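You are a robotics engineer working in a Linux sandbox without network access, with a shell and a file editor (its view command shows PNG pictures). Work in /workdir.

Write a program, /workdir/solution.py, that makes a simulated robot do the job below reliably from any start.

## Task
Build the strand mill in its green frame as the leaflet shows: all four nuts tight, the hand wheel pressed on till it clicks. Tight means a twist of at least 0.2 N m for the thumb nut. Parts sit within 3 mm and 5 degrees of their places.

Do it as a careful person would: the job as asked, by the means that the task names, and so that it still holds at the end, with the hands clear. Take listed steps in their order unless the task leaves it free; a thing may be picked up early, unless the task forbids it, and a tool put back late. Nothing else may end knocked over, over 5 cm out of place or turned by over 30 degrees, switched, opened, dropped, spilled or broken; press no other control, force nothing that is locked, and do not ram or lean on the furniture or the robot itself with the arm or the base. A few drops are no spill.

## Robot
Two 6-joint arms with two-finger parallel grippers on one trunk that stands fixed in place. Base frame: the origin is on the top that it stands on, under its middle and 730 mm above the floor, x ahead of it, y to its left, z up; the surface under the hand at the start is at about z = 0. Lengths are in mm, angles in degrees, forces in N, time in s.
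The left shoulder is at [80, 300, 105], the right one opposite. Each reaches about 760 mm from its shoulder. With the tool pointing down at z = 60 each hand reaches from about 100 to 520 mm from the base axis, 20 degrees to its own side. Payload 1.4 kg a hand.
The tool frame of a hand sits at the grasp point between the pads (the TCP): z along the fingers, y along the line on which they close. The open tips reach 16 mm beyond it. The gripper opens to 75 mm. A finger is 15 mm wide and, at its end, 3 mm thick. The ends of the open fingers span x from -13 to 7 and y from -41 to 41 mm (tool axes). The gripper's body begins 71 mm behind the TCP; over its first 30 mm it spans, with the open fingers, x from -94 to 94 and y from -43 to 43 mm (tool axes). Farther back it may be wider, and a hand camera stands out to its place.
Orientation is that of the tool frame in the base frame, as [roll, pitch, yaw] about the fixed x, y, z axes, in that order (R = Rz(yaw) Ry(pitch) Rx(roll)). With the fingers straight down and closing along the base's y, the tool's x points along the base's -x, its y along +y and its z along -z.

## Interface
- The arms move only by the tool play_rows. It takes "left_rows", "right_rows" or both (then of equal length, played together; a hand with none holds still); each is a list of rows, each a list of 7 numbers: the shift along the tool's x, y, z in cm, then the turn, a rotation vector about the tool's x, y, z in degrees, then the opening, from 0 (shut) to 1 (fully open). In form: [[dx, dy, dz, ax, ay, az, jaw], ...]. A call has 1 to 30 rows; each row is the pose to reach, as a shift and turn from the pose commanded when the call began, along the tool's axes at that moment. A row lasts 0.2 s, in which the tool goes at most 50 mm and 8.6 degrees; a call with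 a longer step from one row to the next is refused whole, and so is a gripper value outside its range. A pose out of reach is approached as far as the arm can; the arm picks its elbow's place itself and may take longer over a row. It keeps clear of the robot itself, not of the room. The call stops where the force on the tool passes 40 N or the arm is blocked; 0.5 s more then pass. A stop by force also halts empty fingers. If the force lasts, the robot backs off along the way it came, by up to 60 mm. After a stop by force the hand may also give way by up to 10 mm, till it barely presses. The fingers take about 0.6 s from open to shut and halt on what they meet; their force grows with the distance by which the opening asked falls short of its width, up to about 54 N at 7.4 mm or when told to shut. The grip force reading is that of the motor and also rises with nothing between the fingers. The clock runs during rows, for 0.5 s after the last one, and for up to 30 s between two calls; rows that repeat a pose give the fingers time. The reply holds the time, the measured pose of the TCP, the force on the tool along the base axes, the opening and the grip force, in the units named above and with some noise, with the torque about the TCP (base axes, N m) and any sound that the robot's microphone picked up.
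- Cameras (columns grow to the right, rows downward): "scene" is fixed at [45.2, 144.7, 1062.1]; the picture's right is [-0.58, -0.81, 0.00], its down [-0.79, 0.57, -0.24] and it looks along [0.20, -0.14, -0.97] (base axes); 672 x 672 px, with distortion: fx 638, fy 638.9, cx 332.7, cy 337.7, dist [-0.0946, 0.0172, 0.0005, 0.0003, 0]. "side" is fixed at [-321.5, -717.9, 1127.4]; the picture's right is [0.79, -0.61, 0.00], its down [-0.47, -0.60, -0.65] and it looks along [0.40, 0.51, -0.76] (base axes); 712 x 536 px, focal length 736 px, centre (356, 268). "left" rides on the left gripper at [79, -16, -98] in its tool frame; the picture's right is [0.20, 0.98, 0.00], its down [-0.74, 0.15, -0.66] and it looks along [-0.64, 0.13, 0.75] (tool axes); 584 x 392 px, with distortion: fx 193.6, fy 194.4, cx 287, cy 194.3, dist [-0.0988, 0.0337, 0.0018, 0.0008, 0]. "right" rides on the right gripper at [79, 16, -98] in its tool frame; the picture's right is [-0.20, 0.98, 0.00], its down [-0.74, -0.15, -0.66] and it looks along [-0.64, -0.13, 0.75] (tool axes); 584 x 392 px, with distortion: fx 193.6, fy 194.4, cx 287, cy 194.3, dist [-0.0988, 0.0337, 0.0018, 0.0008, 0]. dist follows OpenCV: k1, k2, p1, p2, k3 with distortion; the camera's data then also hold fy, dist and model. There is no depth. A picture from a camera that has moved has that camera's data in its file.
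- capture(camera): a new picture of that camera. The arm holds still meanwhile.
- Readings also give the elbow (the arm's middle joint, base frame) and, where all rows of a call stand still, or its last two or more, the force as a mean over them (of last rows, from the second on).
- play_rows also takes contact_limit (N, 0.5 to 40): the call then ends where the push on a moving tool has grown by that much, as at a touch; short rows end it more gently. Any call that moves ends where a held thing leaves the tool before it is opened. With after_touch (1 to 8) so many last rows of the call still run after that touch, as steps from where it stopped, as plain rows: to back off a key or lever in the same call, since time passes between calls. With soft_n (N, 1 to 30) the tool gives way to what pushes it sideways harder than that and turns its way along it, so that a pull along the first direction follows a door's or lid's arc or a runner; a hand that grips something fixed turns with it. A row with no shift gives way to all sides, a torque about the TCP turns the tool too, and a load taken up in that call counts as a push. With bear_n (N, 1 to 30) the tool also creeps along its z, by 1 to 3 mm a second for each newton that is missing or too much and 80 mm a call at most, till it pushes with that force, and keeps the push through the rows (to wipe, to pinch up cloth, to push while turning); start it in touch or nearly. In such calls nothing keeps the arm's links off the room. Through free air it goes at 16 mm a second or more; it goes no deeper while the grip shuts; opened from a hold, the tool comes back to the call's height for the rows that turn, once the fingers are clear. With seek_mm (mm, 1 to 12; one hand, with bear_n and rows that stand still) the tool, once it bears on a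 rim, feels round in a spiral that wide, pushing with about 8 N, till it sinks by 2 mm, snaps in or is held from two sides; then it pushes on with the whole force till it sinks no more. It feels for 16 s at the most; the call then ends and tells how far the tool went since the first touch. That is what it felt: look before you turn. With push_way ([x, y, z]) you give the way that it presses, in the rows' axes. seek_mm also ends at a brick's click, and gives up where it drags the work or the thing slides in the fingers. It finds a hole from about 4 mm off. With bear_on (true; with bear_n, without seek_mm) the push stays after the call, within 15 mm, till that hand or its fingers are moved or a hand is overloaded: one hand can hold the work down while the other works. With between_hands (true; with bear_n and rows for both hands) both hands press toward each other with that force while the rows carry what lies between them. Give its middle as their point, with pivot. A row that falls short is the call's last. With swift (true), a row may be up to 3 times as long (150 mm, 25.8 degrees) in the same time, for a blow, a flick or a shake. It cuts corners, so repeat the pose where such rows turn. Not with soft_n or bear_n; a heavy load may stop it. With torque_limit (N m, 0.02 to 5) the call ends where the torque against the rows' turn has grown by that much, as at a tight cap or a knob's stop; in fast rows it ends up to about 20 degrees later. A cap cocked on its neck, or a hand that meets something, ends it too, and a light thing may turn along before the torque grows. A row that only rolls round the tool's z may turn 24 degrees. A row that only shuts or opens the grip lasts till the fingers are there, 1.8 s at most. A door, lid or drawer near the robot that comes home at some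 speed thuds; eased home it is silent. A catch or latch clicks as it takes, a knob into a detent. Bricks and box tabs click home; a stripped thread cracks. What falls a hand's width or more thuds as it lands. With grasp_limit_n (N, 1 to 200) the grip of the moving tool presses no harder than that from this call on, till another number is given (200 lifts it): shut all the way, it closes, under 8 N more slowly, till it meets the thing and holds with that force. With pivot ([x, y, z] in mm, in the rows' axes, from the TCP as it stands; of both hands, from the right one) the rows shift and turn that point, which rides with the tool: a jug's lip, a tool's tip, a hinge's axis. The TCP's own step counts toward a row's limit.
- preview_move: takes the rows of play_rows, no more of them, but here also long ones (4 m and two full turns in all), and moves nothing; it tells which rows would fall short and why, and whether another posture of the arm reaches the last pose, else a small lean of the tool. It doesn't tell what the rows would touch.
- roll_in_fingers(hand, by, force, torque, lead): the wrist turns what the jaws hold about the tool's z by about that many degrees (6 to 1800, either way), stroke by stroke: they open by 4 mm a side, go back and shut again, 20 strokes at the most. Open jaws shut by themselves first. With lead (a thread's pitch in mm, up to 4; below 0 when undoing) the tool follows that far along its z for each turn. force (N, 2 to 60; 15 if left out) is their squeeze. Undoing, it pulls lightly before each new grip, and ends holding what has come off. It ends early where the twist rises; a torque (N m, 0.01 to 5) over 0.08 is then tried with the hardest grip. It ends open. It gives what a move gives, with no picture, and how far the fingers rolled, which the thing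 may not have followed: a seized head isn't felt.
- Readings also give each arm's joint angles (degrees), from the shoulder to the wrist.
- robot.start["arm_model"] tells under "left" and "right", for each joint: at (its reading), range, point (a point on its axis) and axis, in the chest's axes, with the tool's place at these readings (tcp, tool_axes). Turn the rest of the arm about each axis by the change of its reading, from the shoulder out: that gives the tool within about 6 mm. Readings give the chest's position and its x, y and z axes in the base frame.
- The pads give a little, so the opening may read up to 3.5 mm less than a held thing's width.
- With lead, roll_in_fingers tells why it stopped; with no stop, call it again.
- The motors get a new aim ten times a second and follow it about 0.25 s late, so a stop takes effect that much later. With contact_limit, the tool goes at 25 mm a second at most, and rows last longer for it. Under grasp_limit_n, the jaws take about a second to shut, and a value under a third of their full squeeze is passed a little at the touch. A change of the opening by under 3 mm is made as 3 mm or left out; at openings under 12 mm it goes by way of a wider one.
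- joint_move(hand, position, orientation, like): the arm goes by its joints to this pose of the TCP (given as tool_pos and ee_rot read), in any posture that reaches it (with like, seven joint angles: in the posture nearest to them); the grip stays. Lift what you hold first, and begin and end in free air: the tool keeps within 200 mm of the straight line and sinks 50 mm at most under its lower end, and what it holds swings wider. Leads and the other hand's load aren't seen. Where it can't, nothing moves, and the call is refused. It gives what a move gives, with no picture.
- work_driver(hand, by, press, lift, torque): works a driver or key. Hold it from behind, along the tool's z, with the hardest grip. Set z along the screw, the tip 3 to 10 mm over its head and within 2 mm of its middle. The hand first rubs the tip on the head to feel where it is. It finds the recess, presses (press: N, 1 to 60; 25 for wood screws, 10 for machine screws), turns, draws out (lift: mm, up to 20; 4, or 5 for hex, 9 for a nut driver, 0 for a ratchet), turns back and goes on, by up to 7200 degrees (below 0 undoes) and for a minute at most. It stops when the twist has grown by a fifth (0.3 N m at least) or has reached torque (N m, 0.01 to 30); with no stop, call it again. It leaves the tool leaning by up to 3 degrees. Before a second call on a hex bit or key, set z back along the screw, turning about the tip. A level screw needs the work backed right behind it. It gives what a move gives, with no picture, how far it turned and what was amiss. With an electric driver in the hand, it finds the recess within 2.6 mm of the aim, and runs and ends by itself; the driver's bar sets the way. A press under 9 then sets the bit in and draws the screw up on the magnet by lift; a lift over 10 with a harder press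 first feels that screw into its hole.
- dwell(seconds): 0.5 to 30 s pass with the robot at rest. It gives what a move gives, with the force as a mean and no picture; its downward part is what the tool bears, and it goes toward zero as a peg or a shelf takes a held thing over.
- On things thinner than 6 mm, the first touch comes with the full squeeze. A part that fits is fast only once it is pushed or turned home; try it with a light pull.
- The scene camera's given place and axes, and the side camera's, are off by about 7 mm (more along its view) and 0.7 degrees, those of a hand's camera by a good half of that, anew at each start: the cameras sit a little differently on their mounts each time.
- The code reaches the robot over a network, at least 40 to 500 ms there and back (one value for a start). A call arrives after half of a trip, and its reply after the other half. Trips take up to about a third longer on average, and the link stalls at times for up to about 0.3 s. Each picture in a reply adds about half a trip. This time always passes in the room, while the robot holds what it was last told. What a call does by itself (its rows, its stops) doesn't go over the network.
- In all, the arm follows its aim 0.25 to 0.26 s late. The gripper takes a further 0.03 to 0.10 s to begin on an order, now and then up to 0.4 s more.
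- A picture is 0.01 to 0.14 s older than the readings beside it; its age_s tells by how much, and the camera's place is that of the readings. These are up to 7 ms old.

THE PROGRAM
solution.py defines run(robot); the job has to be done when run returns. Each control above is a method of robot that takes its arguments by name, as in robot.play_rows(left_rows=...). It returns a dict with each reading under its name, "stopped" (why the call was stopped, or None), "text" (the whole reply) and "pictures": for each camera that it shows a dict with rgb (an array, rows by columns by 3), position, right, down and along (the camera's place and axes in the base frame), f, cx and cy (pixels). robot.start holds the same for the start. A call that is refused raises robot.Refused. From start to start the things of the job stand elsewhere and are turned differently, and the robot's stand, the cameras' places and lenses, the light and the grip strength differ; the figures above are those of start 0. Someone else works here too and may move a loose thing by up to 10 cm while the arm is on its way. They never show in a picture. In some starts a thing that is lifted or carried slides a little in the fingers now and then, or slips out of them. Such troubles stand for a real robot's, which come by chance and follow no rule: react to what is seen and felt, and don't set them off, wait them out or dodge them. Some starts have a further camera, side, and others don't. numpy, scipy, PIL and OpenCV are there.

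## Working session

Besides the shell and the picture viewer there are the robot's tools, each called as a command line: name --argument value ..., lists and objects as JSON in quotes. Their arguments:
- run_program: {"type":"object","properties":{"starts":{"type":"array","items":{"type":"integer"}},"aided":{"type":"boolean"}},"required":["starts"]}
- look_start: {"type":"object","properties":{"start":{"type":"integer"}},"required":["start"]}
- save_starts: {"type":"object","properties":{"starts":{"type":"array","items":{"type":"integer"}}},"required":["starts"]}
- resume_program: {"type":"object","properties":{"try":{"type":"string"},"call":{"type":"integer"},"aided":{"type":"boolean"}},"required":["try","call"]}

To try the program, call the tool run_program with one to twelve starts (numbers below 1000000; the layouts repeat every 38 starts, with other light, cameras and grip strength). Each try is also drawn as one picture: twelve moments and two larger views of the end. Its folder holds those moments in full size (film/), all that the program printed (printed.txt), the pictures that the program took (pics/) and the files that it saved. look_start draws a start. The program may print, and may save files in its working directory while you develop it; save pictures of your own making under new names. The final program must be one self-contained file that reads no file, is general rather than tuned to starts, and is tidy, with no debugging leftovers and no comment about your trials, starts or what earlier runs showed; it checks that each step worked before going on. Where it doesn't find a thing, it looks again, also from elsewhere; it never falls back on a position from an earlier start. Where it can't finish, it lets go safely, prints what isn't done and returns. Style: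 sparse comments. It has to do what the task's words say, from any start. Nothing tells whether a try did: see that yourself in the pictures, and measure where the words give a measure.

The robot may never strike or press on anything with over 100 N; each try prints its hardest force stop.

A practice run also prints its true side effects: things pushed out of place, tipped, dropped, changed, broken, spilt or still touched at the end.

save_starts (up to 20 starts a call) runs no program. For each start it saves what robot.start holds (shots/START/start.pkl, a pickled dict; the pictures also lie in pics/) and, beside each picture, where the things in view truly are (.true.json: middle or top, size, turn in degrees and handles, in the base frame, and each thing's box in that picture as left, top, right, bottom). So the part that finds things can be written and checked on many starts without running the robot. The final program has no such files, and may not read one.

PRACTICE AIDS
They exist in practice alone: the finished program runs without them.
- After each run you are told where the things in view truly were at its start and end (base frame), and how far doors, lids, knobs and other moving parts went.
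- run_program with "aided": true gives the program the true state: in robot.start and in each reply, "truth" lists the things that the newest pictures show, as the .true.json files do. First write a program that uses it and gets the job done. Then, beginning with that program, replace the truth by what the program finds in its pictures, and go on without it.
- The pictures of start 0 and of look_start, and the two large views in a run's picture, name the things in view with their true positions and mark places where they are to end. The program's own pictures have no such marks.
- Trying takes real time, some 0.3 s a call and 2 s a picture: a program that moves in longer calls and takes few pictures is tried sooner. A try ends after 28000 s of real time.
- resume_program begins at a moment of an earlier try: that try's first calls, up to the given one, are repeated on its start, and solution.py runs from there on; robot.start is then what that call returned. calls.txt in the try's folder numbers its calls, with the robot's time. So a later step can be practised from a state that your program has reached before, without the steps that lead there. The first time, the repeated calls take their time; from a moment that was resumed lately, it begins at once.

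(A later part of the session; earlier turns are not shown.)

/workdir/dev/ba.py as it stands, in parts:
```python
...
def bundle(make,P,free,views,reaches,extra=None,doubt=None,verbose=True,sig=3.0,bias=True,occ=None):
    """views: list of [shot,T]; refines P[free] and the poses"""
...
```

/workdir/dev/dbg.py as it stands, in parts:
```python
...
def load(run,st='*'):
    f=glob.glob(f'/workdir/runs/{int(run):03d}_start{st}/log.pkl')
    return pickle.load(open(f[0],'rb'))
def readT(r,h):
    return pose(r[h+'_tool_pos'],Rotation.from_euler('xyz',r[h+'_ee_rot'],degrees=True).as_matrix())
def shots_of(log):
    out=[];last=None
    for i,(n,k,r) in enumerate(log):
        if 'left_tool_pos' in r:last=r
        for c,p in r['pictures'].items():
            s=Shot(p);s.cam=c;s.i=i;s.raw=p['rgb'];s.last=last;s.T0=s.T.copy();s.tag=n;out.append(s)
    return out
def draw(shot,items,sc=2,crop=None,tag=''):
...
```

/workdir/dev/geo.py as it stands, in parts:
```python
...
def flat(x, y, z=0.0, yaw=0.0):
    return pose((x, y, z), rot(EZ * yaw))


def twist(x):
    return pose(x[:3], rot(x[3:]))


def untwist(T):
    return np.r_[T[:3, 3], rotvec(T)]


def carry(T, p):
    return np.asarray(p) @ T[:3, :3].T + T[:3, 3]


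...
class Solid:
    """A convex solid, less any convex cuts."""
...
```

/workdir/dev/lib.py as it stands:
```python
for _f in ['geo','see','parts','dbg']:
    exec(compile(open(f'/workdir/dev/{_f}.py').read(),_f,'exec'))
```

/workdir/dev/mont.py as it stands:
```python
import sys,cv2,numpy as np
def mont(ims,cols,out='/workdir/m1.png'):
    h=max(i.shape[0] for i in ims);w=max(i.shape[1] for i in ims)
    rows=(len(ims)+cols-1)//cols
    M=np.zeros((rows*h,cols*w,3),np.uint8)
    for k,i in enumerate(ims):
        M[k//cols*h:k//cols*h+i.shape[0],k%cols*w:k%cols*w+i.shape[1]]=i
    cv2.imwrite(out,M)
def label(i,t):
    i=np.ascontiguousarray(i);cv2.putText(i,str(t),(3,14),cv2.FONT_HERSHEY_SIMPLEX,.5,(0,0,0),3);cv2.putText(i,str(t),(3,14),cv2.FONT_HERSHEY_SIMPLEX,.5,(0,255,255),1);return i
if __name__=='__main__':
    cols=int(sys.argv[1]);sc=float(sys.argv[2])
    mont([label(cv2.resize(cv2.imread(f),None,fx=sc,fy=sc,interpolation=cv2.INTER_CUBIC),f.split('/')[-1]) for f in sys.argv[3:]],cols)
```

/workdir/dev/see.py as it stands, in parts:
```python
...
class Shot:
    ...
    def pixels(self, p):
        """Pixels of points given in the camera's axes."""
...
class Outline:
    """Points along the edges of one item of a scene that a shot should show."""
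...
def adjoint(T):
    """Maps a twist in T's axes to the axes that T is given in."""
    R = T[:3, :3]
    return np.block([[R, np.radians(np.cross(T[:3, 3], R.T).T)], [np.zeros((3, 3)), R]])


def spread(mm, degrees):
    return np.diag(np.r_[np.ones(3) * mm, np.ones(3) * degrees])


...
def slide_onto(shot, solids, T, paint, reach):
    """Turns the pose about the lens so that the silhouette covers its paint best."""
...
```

```bash
cd /workdir; cut -c1-120 runs/007_start1/printed.txt; python3 dev/mont.py 3 1 $(ls runs/007_start1/pics/*_right.png | tail -9)
```

```text
[ 1.6 -1.9 -1.6] [-0.15  0.49 -0.15 -0.31 -0.46 -0.13]
dwell [ 1.7 -2.  -1.5] [-0.15  0.53 -0.21 -0.29 -0.46 -0.13]
dwell [ 1.7 -2.  -1.4] [-0.15  0.53 -0.24 -0.27 -0.46 -0.13]
dwell [ 1.7 -2.  -1.3] [-0.15  0.54 -0.26 -0.24 -0.46 -0.13]
0 0.5 [ 1.7 -2.  -1.2] [-0.08  0.46 -0.21 -0.21 -0.44 -0.07] [0.7, 0.1, -0.3]
0 1 [ 1.7 -2.  -1.2] [-0.07  0.32 -0.06 -0.27 -0.52 -0.06] [0.6, 0.3, -0.2]
0 1.5 [ 1.8 -2.  -1.1] [ 0.02  0.19  0.06 -0.33 -0.43  0.  ] [1.2, 0.2, -0.3]
0 2 [ 2.3 -1.6 -0.7] [-0.04  0.16 -0.   -0.22 -0.42  0.04] [-0.4, 0.0, -1.1]
0 2.5 [ 3.2 -1.5  0.2] [-0.1   0.15 -0.18 -0.14 -0.41  0.15] [-1.4, 0.3, -1.8]
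0 3 [ 3.2 -1.5  0.2] [-0.04  0.06 -0.1  -0.13 -0.39  0.21] [-1.9, 0.8, -2.2]
0 2.5 [ 3.2 -1.5  0.2] [-0.1   0.15 -0.18 -0.14 -0.41  0.15] [-1.5, 1.1, -2.0]
0 2 [ 2.4 -1.3 -0.2] [-0.1   0.04  0.02 -0.26 -0.43  0.05] [1.5, -1.4, 0.9]
0 1.5 [ 2.4 -1.3 -0.2] [-0.16  0.12 -0.06 -0.27 -0.45 -0.01] [1.8, -1.8, 1.7]
0 1 [ 1.4 -0.4 -0.4] [-0.23  0.03  0.06 -0.18 -0.45 -0.05] [2.3, -0.9, 0.9]
0 0.5 [ 0.5 -0.7 -1. ] [-0.13  0.1   0.11 -0.16 -0.43 -0.02] [-0.5, 1.2, -1.7]
0 0 [ 0.5  0.  -0.3] [-0.27 -0.08  0.16 -0.26 -0.4  -0.1 ] [1.3, -1.9, 1.6]
0 -0.5 [-0.7 -0.7 -0.5] [-0.12 -0.04  0.16 -0.2  -0.44 -0.03] [1.8, -1.5, 1.7]
0 -1 [-0.7 -0.6 -0.5] [-0.19  0.03  0.09 -0.22 -0.47 -0.11] [1.2, -1.3, 1.9]
0 0 [-0.7 -0.5 -0.2] [-0.09 -0.13  0.18 -0.12 -0.44 -0.  ] [-0.9, 0.6, -1.0]
1 0.5 [-0.7 -0.5 -0.1] [-0.01 -0.06  0.08 -0.08 -0.41  0.07] [-0.9, 1.0, -1.1]
1 1 [-0.2  0.5 -0.2] [-0.14 -0.04  0.09 -0.11 -0.42  0.04] [1.7, -1.4, 1.9]
1 1.5 [-0.3  0.6 -0.1] [-0.07  0.    0.01 -0.07 -0.4   0.11] [0.2, -0.3, -0.8]
1 2 [-0.3  1.1 -0.1] [-0.06  0.15 -0.15  0.12 -0.35  0.25] [1.8, -1.3, 1.4]
1 2.5 [-0.4  1.1 -0.1] [ 0.03  0.2  -0.21  0.14 -0.33  0.34] [1.7, -0.9, 1.3]
1 3 [-0.5  1.9  0.6] [ 0.03 -0.02 -0.12  0.06 -0.26  0.39] [2.3, -1.9, 2.7]
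1 2.5 [0.  2.4 0.5] [-0.19 -0.08 -0.03 -0.01 -0.32  0.18] [-1.8, 0.6, -1.4]
1 2 [-0.3  1.9  0.5] [-0.15 -0.13  0.02  0.   -0.31  0.21] [-0.9, 0.5, -0.7]
1 1.5 [-0.5  1.2  0.7] [-0.1  -0.14 -0.01  0.01 -0.35  0.06] [-0.4, 0.6, -0.7]
1 1 [-0.5  1.1  0.7] [-0.16 -0.2   0.05 -0.   -0.37  0.  ] [-1.0, 1.8, -1.9]
1 0.5 [-0.5 -0.1  0.8] [-0.06 -0.1  -0.07  0.02 -0.37  0.01] [-1.1, 2.0, -1.7]
1 0 [-0.4 -0.2  0.8] [-0.18 -0.21  0.04 -0.07 -0.48 -0.12] [-1.0, 2.0, -1.4]
1 -0.5 [-0.7 -0.4  0.6] [-0.14 -0.25  0.12 -0.04 -0.39 -0.07] [0.5, 0.7, 0.9]
1 -1 [-0.7 -1.6  0.8] [-0.03 -0.14 -0.04  0.03 -0.36  0.03] [-0.6, 2.3, -2.0]
1 0 [ 0.1 -0.5  0.5] [-0.14 -0.03 -0.08 -0.04 -0.36  0.02] [0.1, 0.4, 0.6]
2 0.5 [ 0.  -0.4  0.5] [-0.15 -0.09  0.1  -0.16 -0.36  0.02] [1.0, -0.2, -0.2]
2 1 [-0.3 -0.4  1.3] [-0.11 -0.11  0.05 -0.06 -0.33  0.16] [-0.4, 0.2, -1.3]
2 1.5 [-0.3 -0.4  1.3] [-0.11 -0.14  0.19 -0.18 -0.33  0.16] [-0.4, 1.0, -1.2]
2 2 [-0.3 -0.3  1.8] [-0.12 -0.15  0.21 -0.18 -0.33  0.14] [0.7, 0.6, -1.8]
2 2.5 [-0.2 -1.1  2.9] [-0.02 -0.13  0.06 -0.2  -0.35  0.11] [-1.9, 1.5, -1.5]
2 3 [ 0.6 -0.8  3.8] [-0.11  0.17 -0.36  0.1  -0.28  0.06] [1.4, -0.2, 1.1]
2 2.5 [ 0.  -0.5  3. ] [-0.08  0.15 -0.29  0.2  -0.25  0.13] [1.4, -0.3, 1.0]
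2 2 [ 0.  -0.5  3. ] [-0.08  0.18 -0.43  0.32 -0.25  0.13] [0.9, -1.5, 1.4]
2 1.5 [-0.9 -0.1  1.4] [-0.05  0.24 -0.28  0.46 -0.29  0.13] [1.1, -1.1, 1.8]
2 1 [-0.9  0.   1. ] [-0.07  0.23 -0.3   0.48 -0.29  0.12] [1.6, -0.8, 2.1]
2 0.5 [-0.9  0.4  0.5] [-0.13  0.17 -0.24  0.47 -0.31  0.05] [2.0, -1.5, 1.9]
2 0 [-0.9  0.4  0.4] [-0.13  0.2  -0.36  0.56 -0.31  0.05] [2.2, -1.5, 0.9]
2 -0.5 [-0.7  0.5 -0.5] [-0.17  0.19 -0.26  0.46 -0.32  0.01] [1.6, -2.1, 1.2]
2 -1 [-0.7  0.5 -1.3] [-0.17  0.17 -0.17  0.39 -0.32  0.01] [1.9, -0.8, 1.5]
2 0 [-0.8  0.5 -1.3] [-0.16  0.1   0.14  0.15 -0.32  0.03] [0.9, -1.9, 2.3]
None
None
None
None
None
None
None
None
None
```

View /workdir/m1.png

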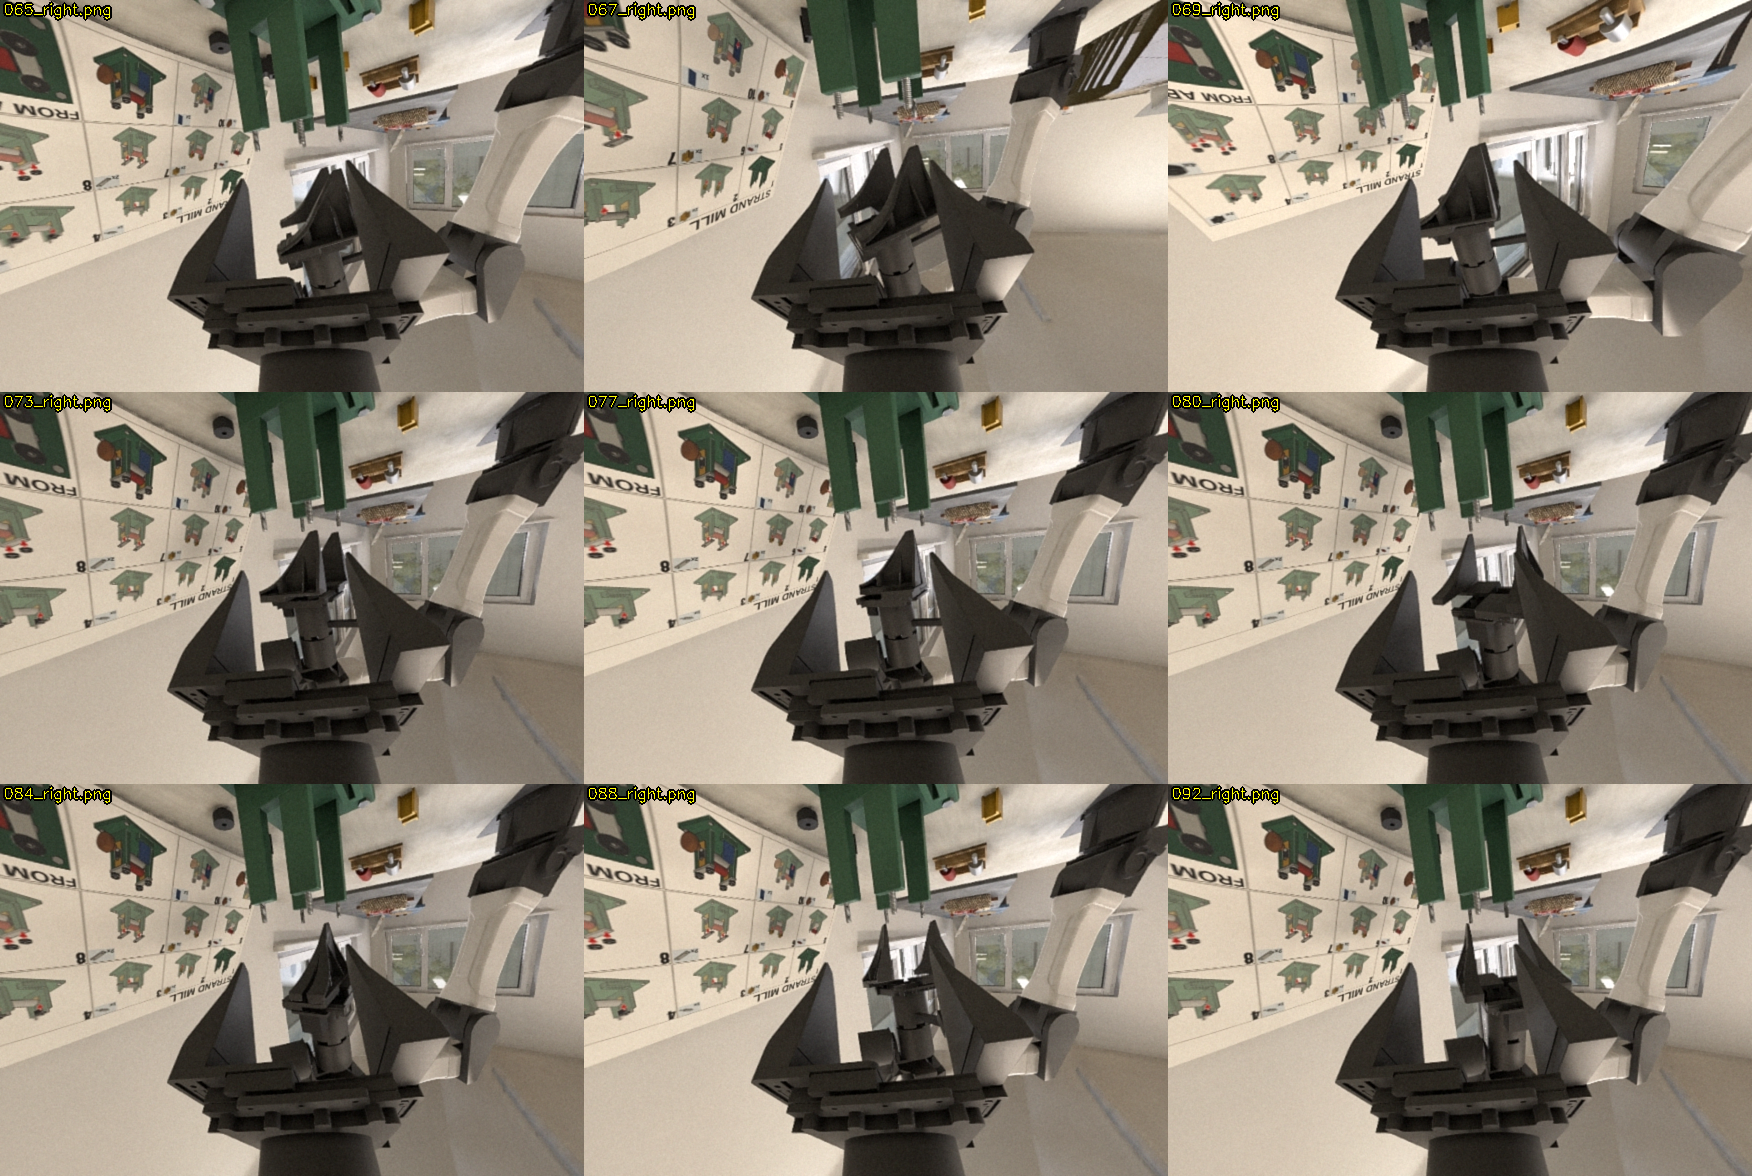

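```bash
cd /workdir/dev && cat > t10.py <<'EOF'
from lib import *
log=load(7);S=shots_of(log);M=flat(335,8)
def loc(s):
    T=inv(s.T)@M;tool=readT(s.last,s.cam)
    D=adjoint(inv(M)@tool)@spread(10,4);best=None
    for T1 in (T,slide_onto(s,FRAME,T,'green',40)):
        f=Fit(s,[(FRAME,T1)],0,D,(24,16,10,6,4,3,2,2),mean=T)
        if best is None or f.count>best.count:best=f
    return best
G=[s for s in S if s.tag.endswith('grip')][3:];O=[s for s in S if s.tag.endswith('own')]
ims=[];out=[]
for k,(g,o) in enumerate(zip(G,O)):
    fg,fo=loc(g),loc(o)
    tool=inv(fo.T)@inv(inv(readT(o.last,'left'))@o.T)@inv(twist(np.array([-0.28,2.2,-0.69,0,0,0])))
    T=fg.T@tool;out.append((g,T,o.last['left_finger_gap']));print(fg.score,fo.score,inv(T)[:3,3])
    if k not in(1,2,3):continue
    a,z=np.meshgrid(np.arange(-130,110,.4),np.arange(-260,30,.4))
    P=np.stack([a,0*a,z],-1) if k==1 else np.stack([0*a-10,a,z],-1)
    uv=g.pixels(carry(T,P)).astype(np.float32)
    im=cv2.remap(g.raw[...,::-1],uv[...,0],uv[...,1],cv2.INTER_CUBIC);im=(255*(im/255.)**.55).astype(np.uint8)
    for v in range(-120,110,20):
        x=int((v+130)/.4);cv2.line(im,(x,0),(x,800),(255,100,0),1);cv2.putText(im,str(v),(x,715),0,.4,(0,0,255))
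    for v in range(-260,30,20):
        y=int((v+260)/.4);cv2.line(im,(0,y),(800,y),(255,100,0),1);cv2.putText(im,str(v),(0,y),0,.4,(0,0,255))
    ims.append(im)
mont(ims,3);pickle.dump(out,open('grip.pkl','wb'))
EOF
python3 t10.py
```

```text
0.6441663334260471 0.8352921387310099 [ 107.4  -268.45  -19.4 ]
0.639675326003848 0.8182703022396676 [ 108.03 -269.3   -21.96]
0.6418378863998114 0.7516503165386947 [-267.18 -115.53   33.16]
0.6197085970277065 0.6190660589810403 [-267.5  -113.33   34.59]
0.6302615549267565 0.7184042439131629 [ 248.9  -136.45  -56.74]
0.6240239456822158 0.6597339943272181 [-279.33   83.48   33.78]
```

View /workdir/m1.png

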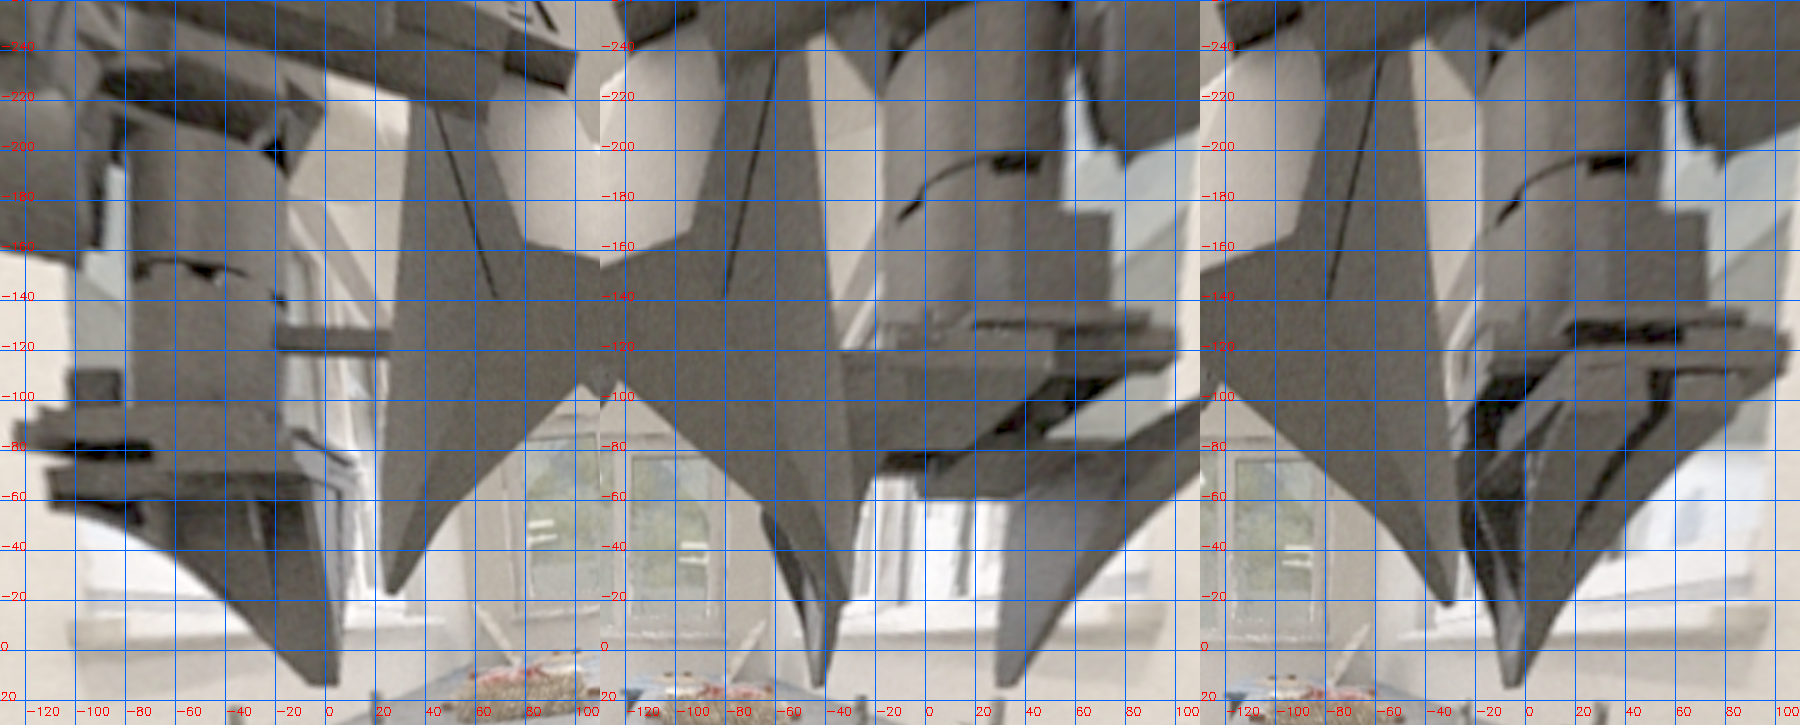

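```bash
cd /workdir/dev && cat > t11.py <<'EOF'
from lib import *
from ba import bundle
def fingers(P,gap):
    lv=[[(P['f0'],0,P['z0']),(P['b0'],0,P['z0']),(P['f0']-1,P['t0'],P['z0']),(P['b0']+1,P['t0'],P['z0'])],
        [(P['f1'],0,P['z1']),(P['b1'],0,P['z1']),(P['o1'],P['t1'],P['z1']),(P['b1']+3,3,P['z1'])],
        [(P['f2'],0,P['z2']),(P['b2'],0,P['z2']),(P['o2'],P['t2'],P['z2']),(P['b2']+3,4,P['z2'])],
        [(P['f3'],0,P['z3']),(P['b3'],0,P['z3']),(P['o3'],P['t3'],P['z3']),(P['b3']+3,6,P['z3'])]]
    return [Solid([(x,s*(gap/2+y),z) for x,y,z in lv[i]+lv[i+1]],'finger') for s in(-1,1) for i in range(3)]
P=dict(f0=5,b0=-7,z0=15,t0=3,f1=6,b1=-22,z1=-3,o1=0,t1=8,f2=7,b2=-42,z2=-25,o2=0,t2=19,f3=8,b3=-80,z3=-57,o3=0,t3=38)
if __name__=='__main__':
    ims=[]
    S=[s for s in shots_of(load(7)) if s.tag.endswith('own')][:2]+[s for s in shots_of(load(5)) if s.i in(119,)]
    for s in S:
        T=inv(s.T)@readT(s.last,s.cam);F=fingers(P,s.last[s.cam+'_finger_gap'])
        s.raw=(255*(s.raw/255.)**.5).astype(np.uint8)
        ims.append(draw(s,[(Outline(s,[(F,T)],0),T)],2.5)[330:900,280:1160])
    mont(ims,2)
EOF
python3 t11.py
```

```text
(no output)
```

View /workdir/m1.png

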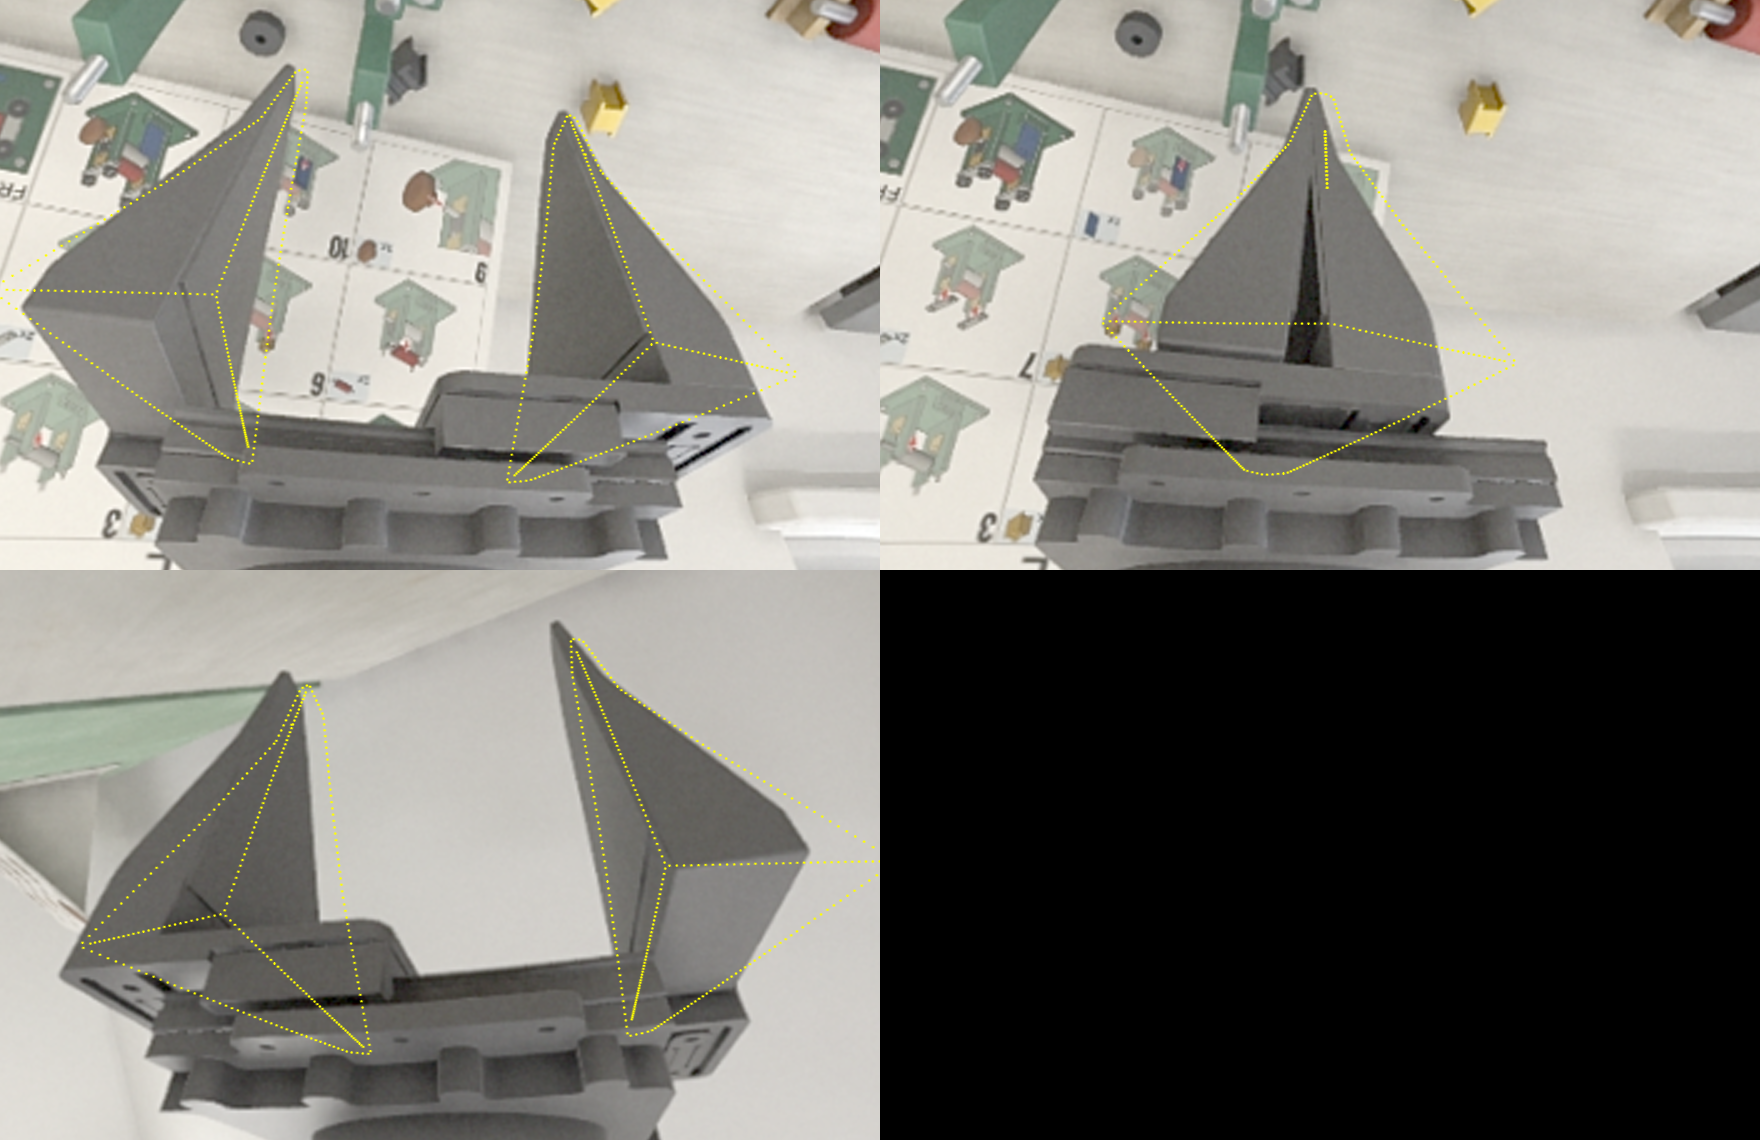

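```bash
cd /workdir/dev && cat > t12.py <<'EOF'
from lib import *
import ba
def fingers(P,gap):
    k=P['k']
    y=lambda z:k*(15-z)/100
    lv=[[(P['f0'],0,P['z0']),(P['b0'],0,P['z0']),(P['f0']-1,P['t0'],P['z0']),(P['b0']+1,P['t0'],P['z0'])]]
    for i in '123':
        z=P['z'+i]
        lv.append([(P['f'+i],y(z),z),(P['b'+i],y(z),z),(P['o'+i],P['t'+i],z),(P['b'+i]+3,y(z)+3,z)])
    return [Solid([(x,s*(gap/2+y),z) for x,y,z in lv[i]+lv[i+1]],'finger') for s in(-1,1) for i in range(3)]
P=dict(k=2,f0=5,b0=-7,z0=15,t0=2.5,f1=6,b1=-22,z1=-3,o1=0,t1=7,f2=7,b2=-42,z2=-25,o2=0,t2=18,f3=8,b3=-80,z3=-52,o3=0,t3=31)
BODY=[box((-94,4),pm(60),(-101,-60),'finger')]
V=[];W=np.diag([1/4.**2]*3+[1/.4**2]*3)
for f in sorted(glob.glob('../shots/*/start.pkl')):
    st=pickle.load(open(f,'rb'))
    for s in shots_of([('s',{},st)]):
        if s.cam not in('left','right'):continue
        T=inv(s.T)@readT(st,s.cam);F=fingers(P,75);s.nom=T
        D=adjoint(inv(T))@spread(4,.4)
        f=Fit(s,[(F,T),(BODY,T)],0,D,(16,10,6,4,3))
        s.Tn=f.T;V.append([s,f.T,T,inv(D@D.T)])
print(len(V))
free=['f0','b0','z0','t0','f1','b1','t1','f2','b2','t2','f3','b3','t3','o1','o2','o3','k']
P=ba.bundle(lambda P:fingers(P,75),P,free,V,(4,3,3,2,2,2),occ=lambda s:[(BODY,s.Tn)],sig=1.0,bias=False)
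E=np.array([untwist(inv(v[1])@v[2]@twist(np.zeros(6))) for v in V]);C=np.array([np.r_[inv(v[1])[:3,3]-inv(v[2])[:3,3]] for v in V])
for h in('left','right'):
    m=[v[0].cam==h for v in V];print(h,C[m].mean(0),C[m].std(0),E[m].mean(0)[3:],E[m].std(0)[3:])
ims=[draw(v[0],[(v[0].o,v[1])],2)[260:640,220:920] for v in V[:4]]
for g,T,gap in pickle.load(open('grip.pkl','rb'))[:4]:
    F=fingers(P,gap);g.raw=(255*(g.raw/255.)**.5).astype(np.uint8);ims.append(draw(g,[(Outline(g,[(F,T)],0),T)],4,crop=380))
mont(ims,2);pickle.dump(P,open('fing.pkl','wb'))
EOF
python3 t12.py
```

```text
78
reach 4 mad 0.200 bias -0.00 16839
reach 3 mad 0.187 bias -0.00 17166
reach 3 mad 0.174 bias -0.00 17169
reach 2 mad 0.157 bias -0.00 17032
reach 2 mad 0.151 bias -0.00 16984
reach 2 mad 0.148 bias -0.00 16977
f0=6.26(0.26) b0=-6.42(0.26) z0=16.61(0.07) t0=3.42(0.03) f1=8.23(0.25) b1=-26.97(0.25) t1=9.53(0.09) f2=4.24(0.25) b2=-46.53(0.26) t2=15.72(0.11) f3=4.72(0.26) b3=-74.96(0.58) t3=28.40(0.15) o1=0.81(0.27) o2=3.94(0.26) o3=2.60(0.27) k=6.30(0.09)
left [-0.08  0.01  1.2 ] [3.41 2.51 3.93] [-0.19 -0.03  0.12] [0.25 0.19 0.19]
right [-0.26  0.16  1.2 ] [4.1  2.59 4.1 ] [ 0.18  0.01 -0.09] [0.23 0.27 0.22]
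```

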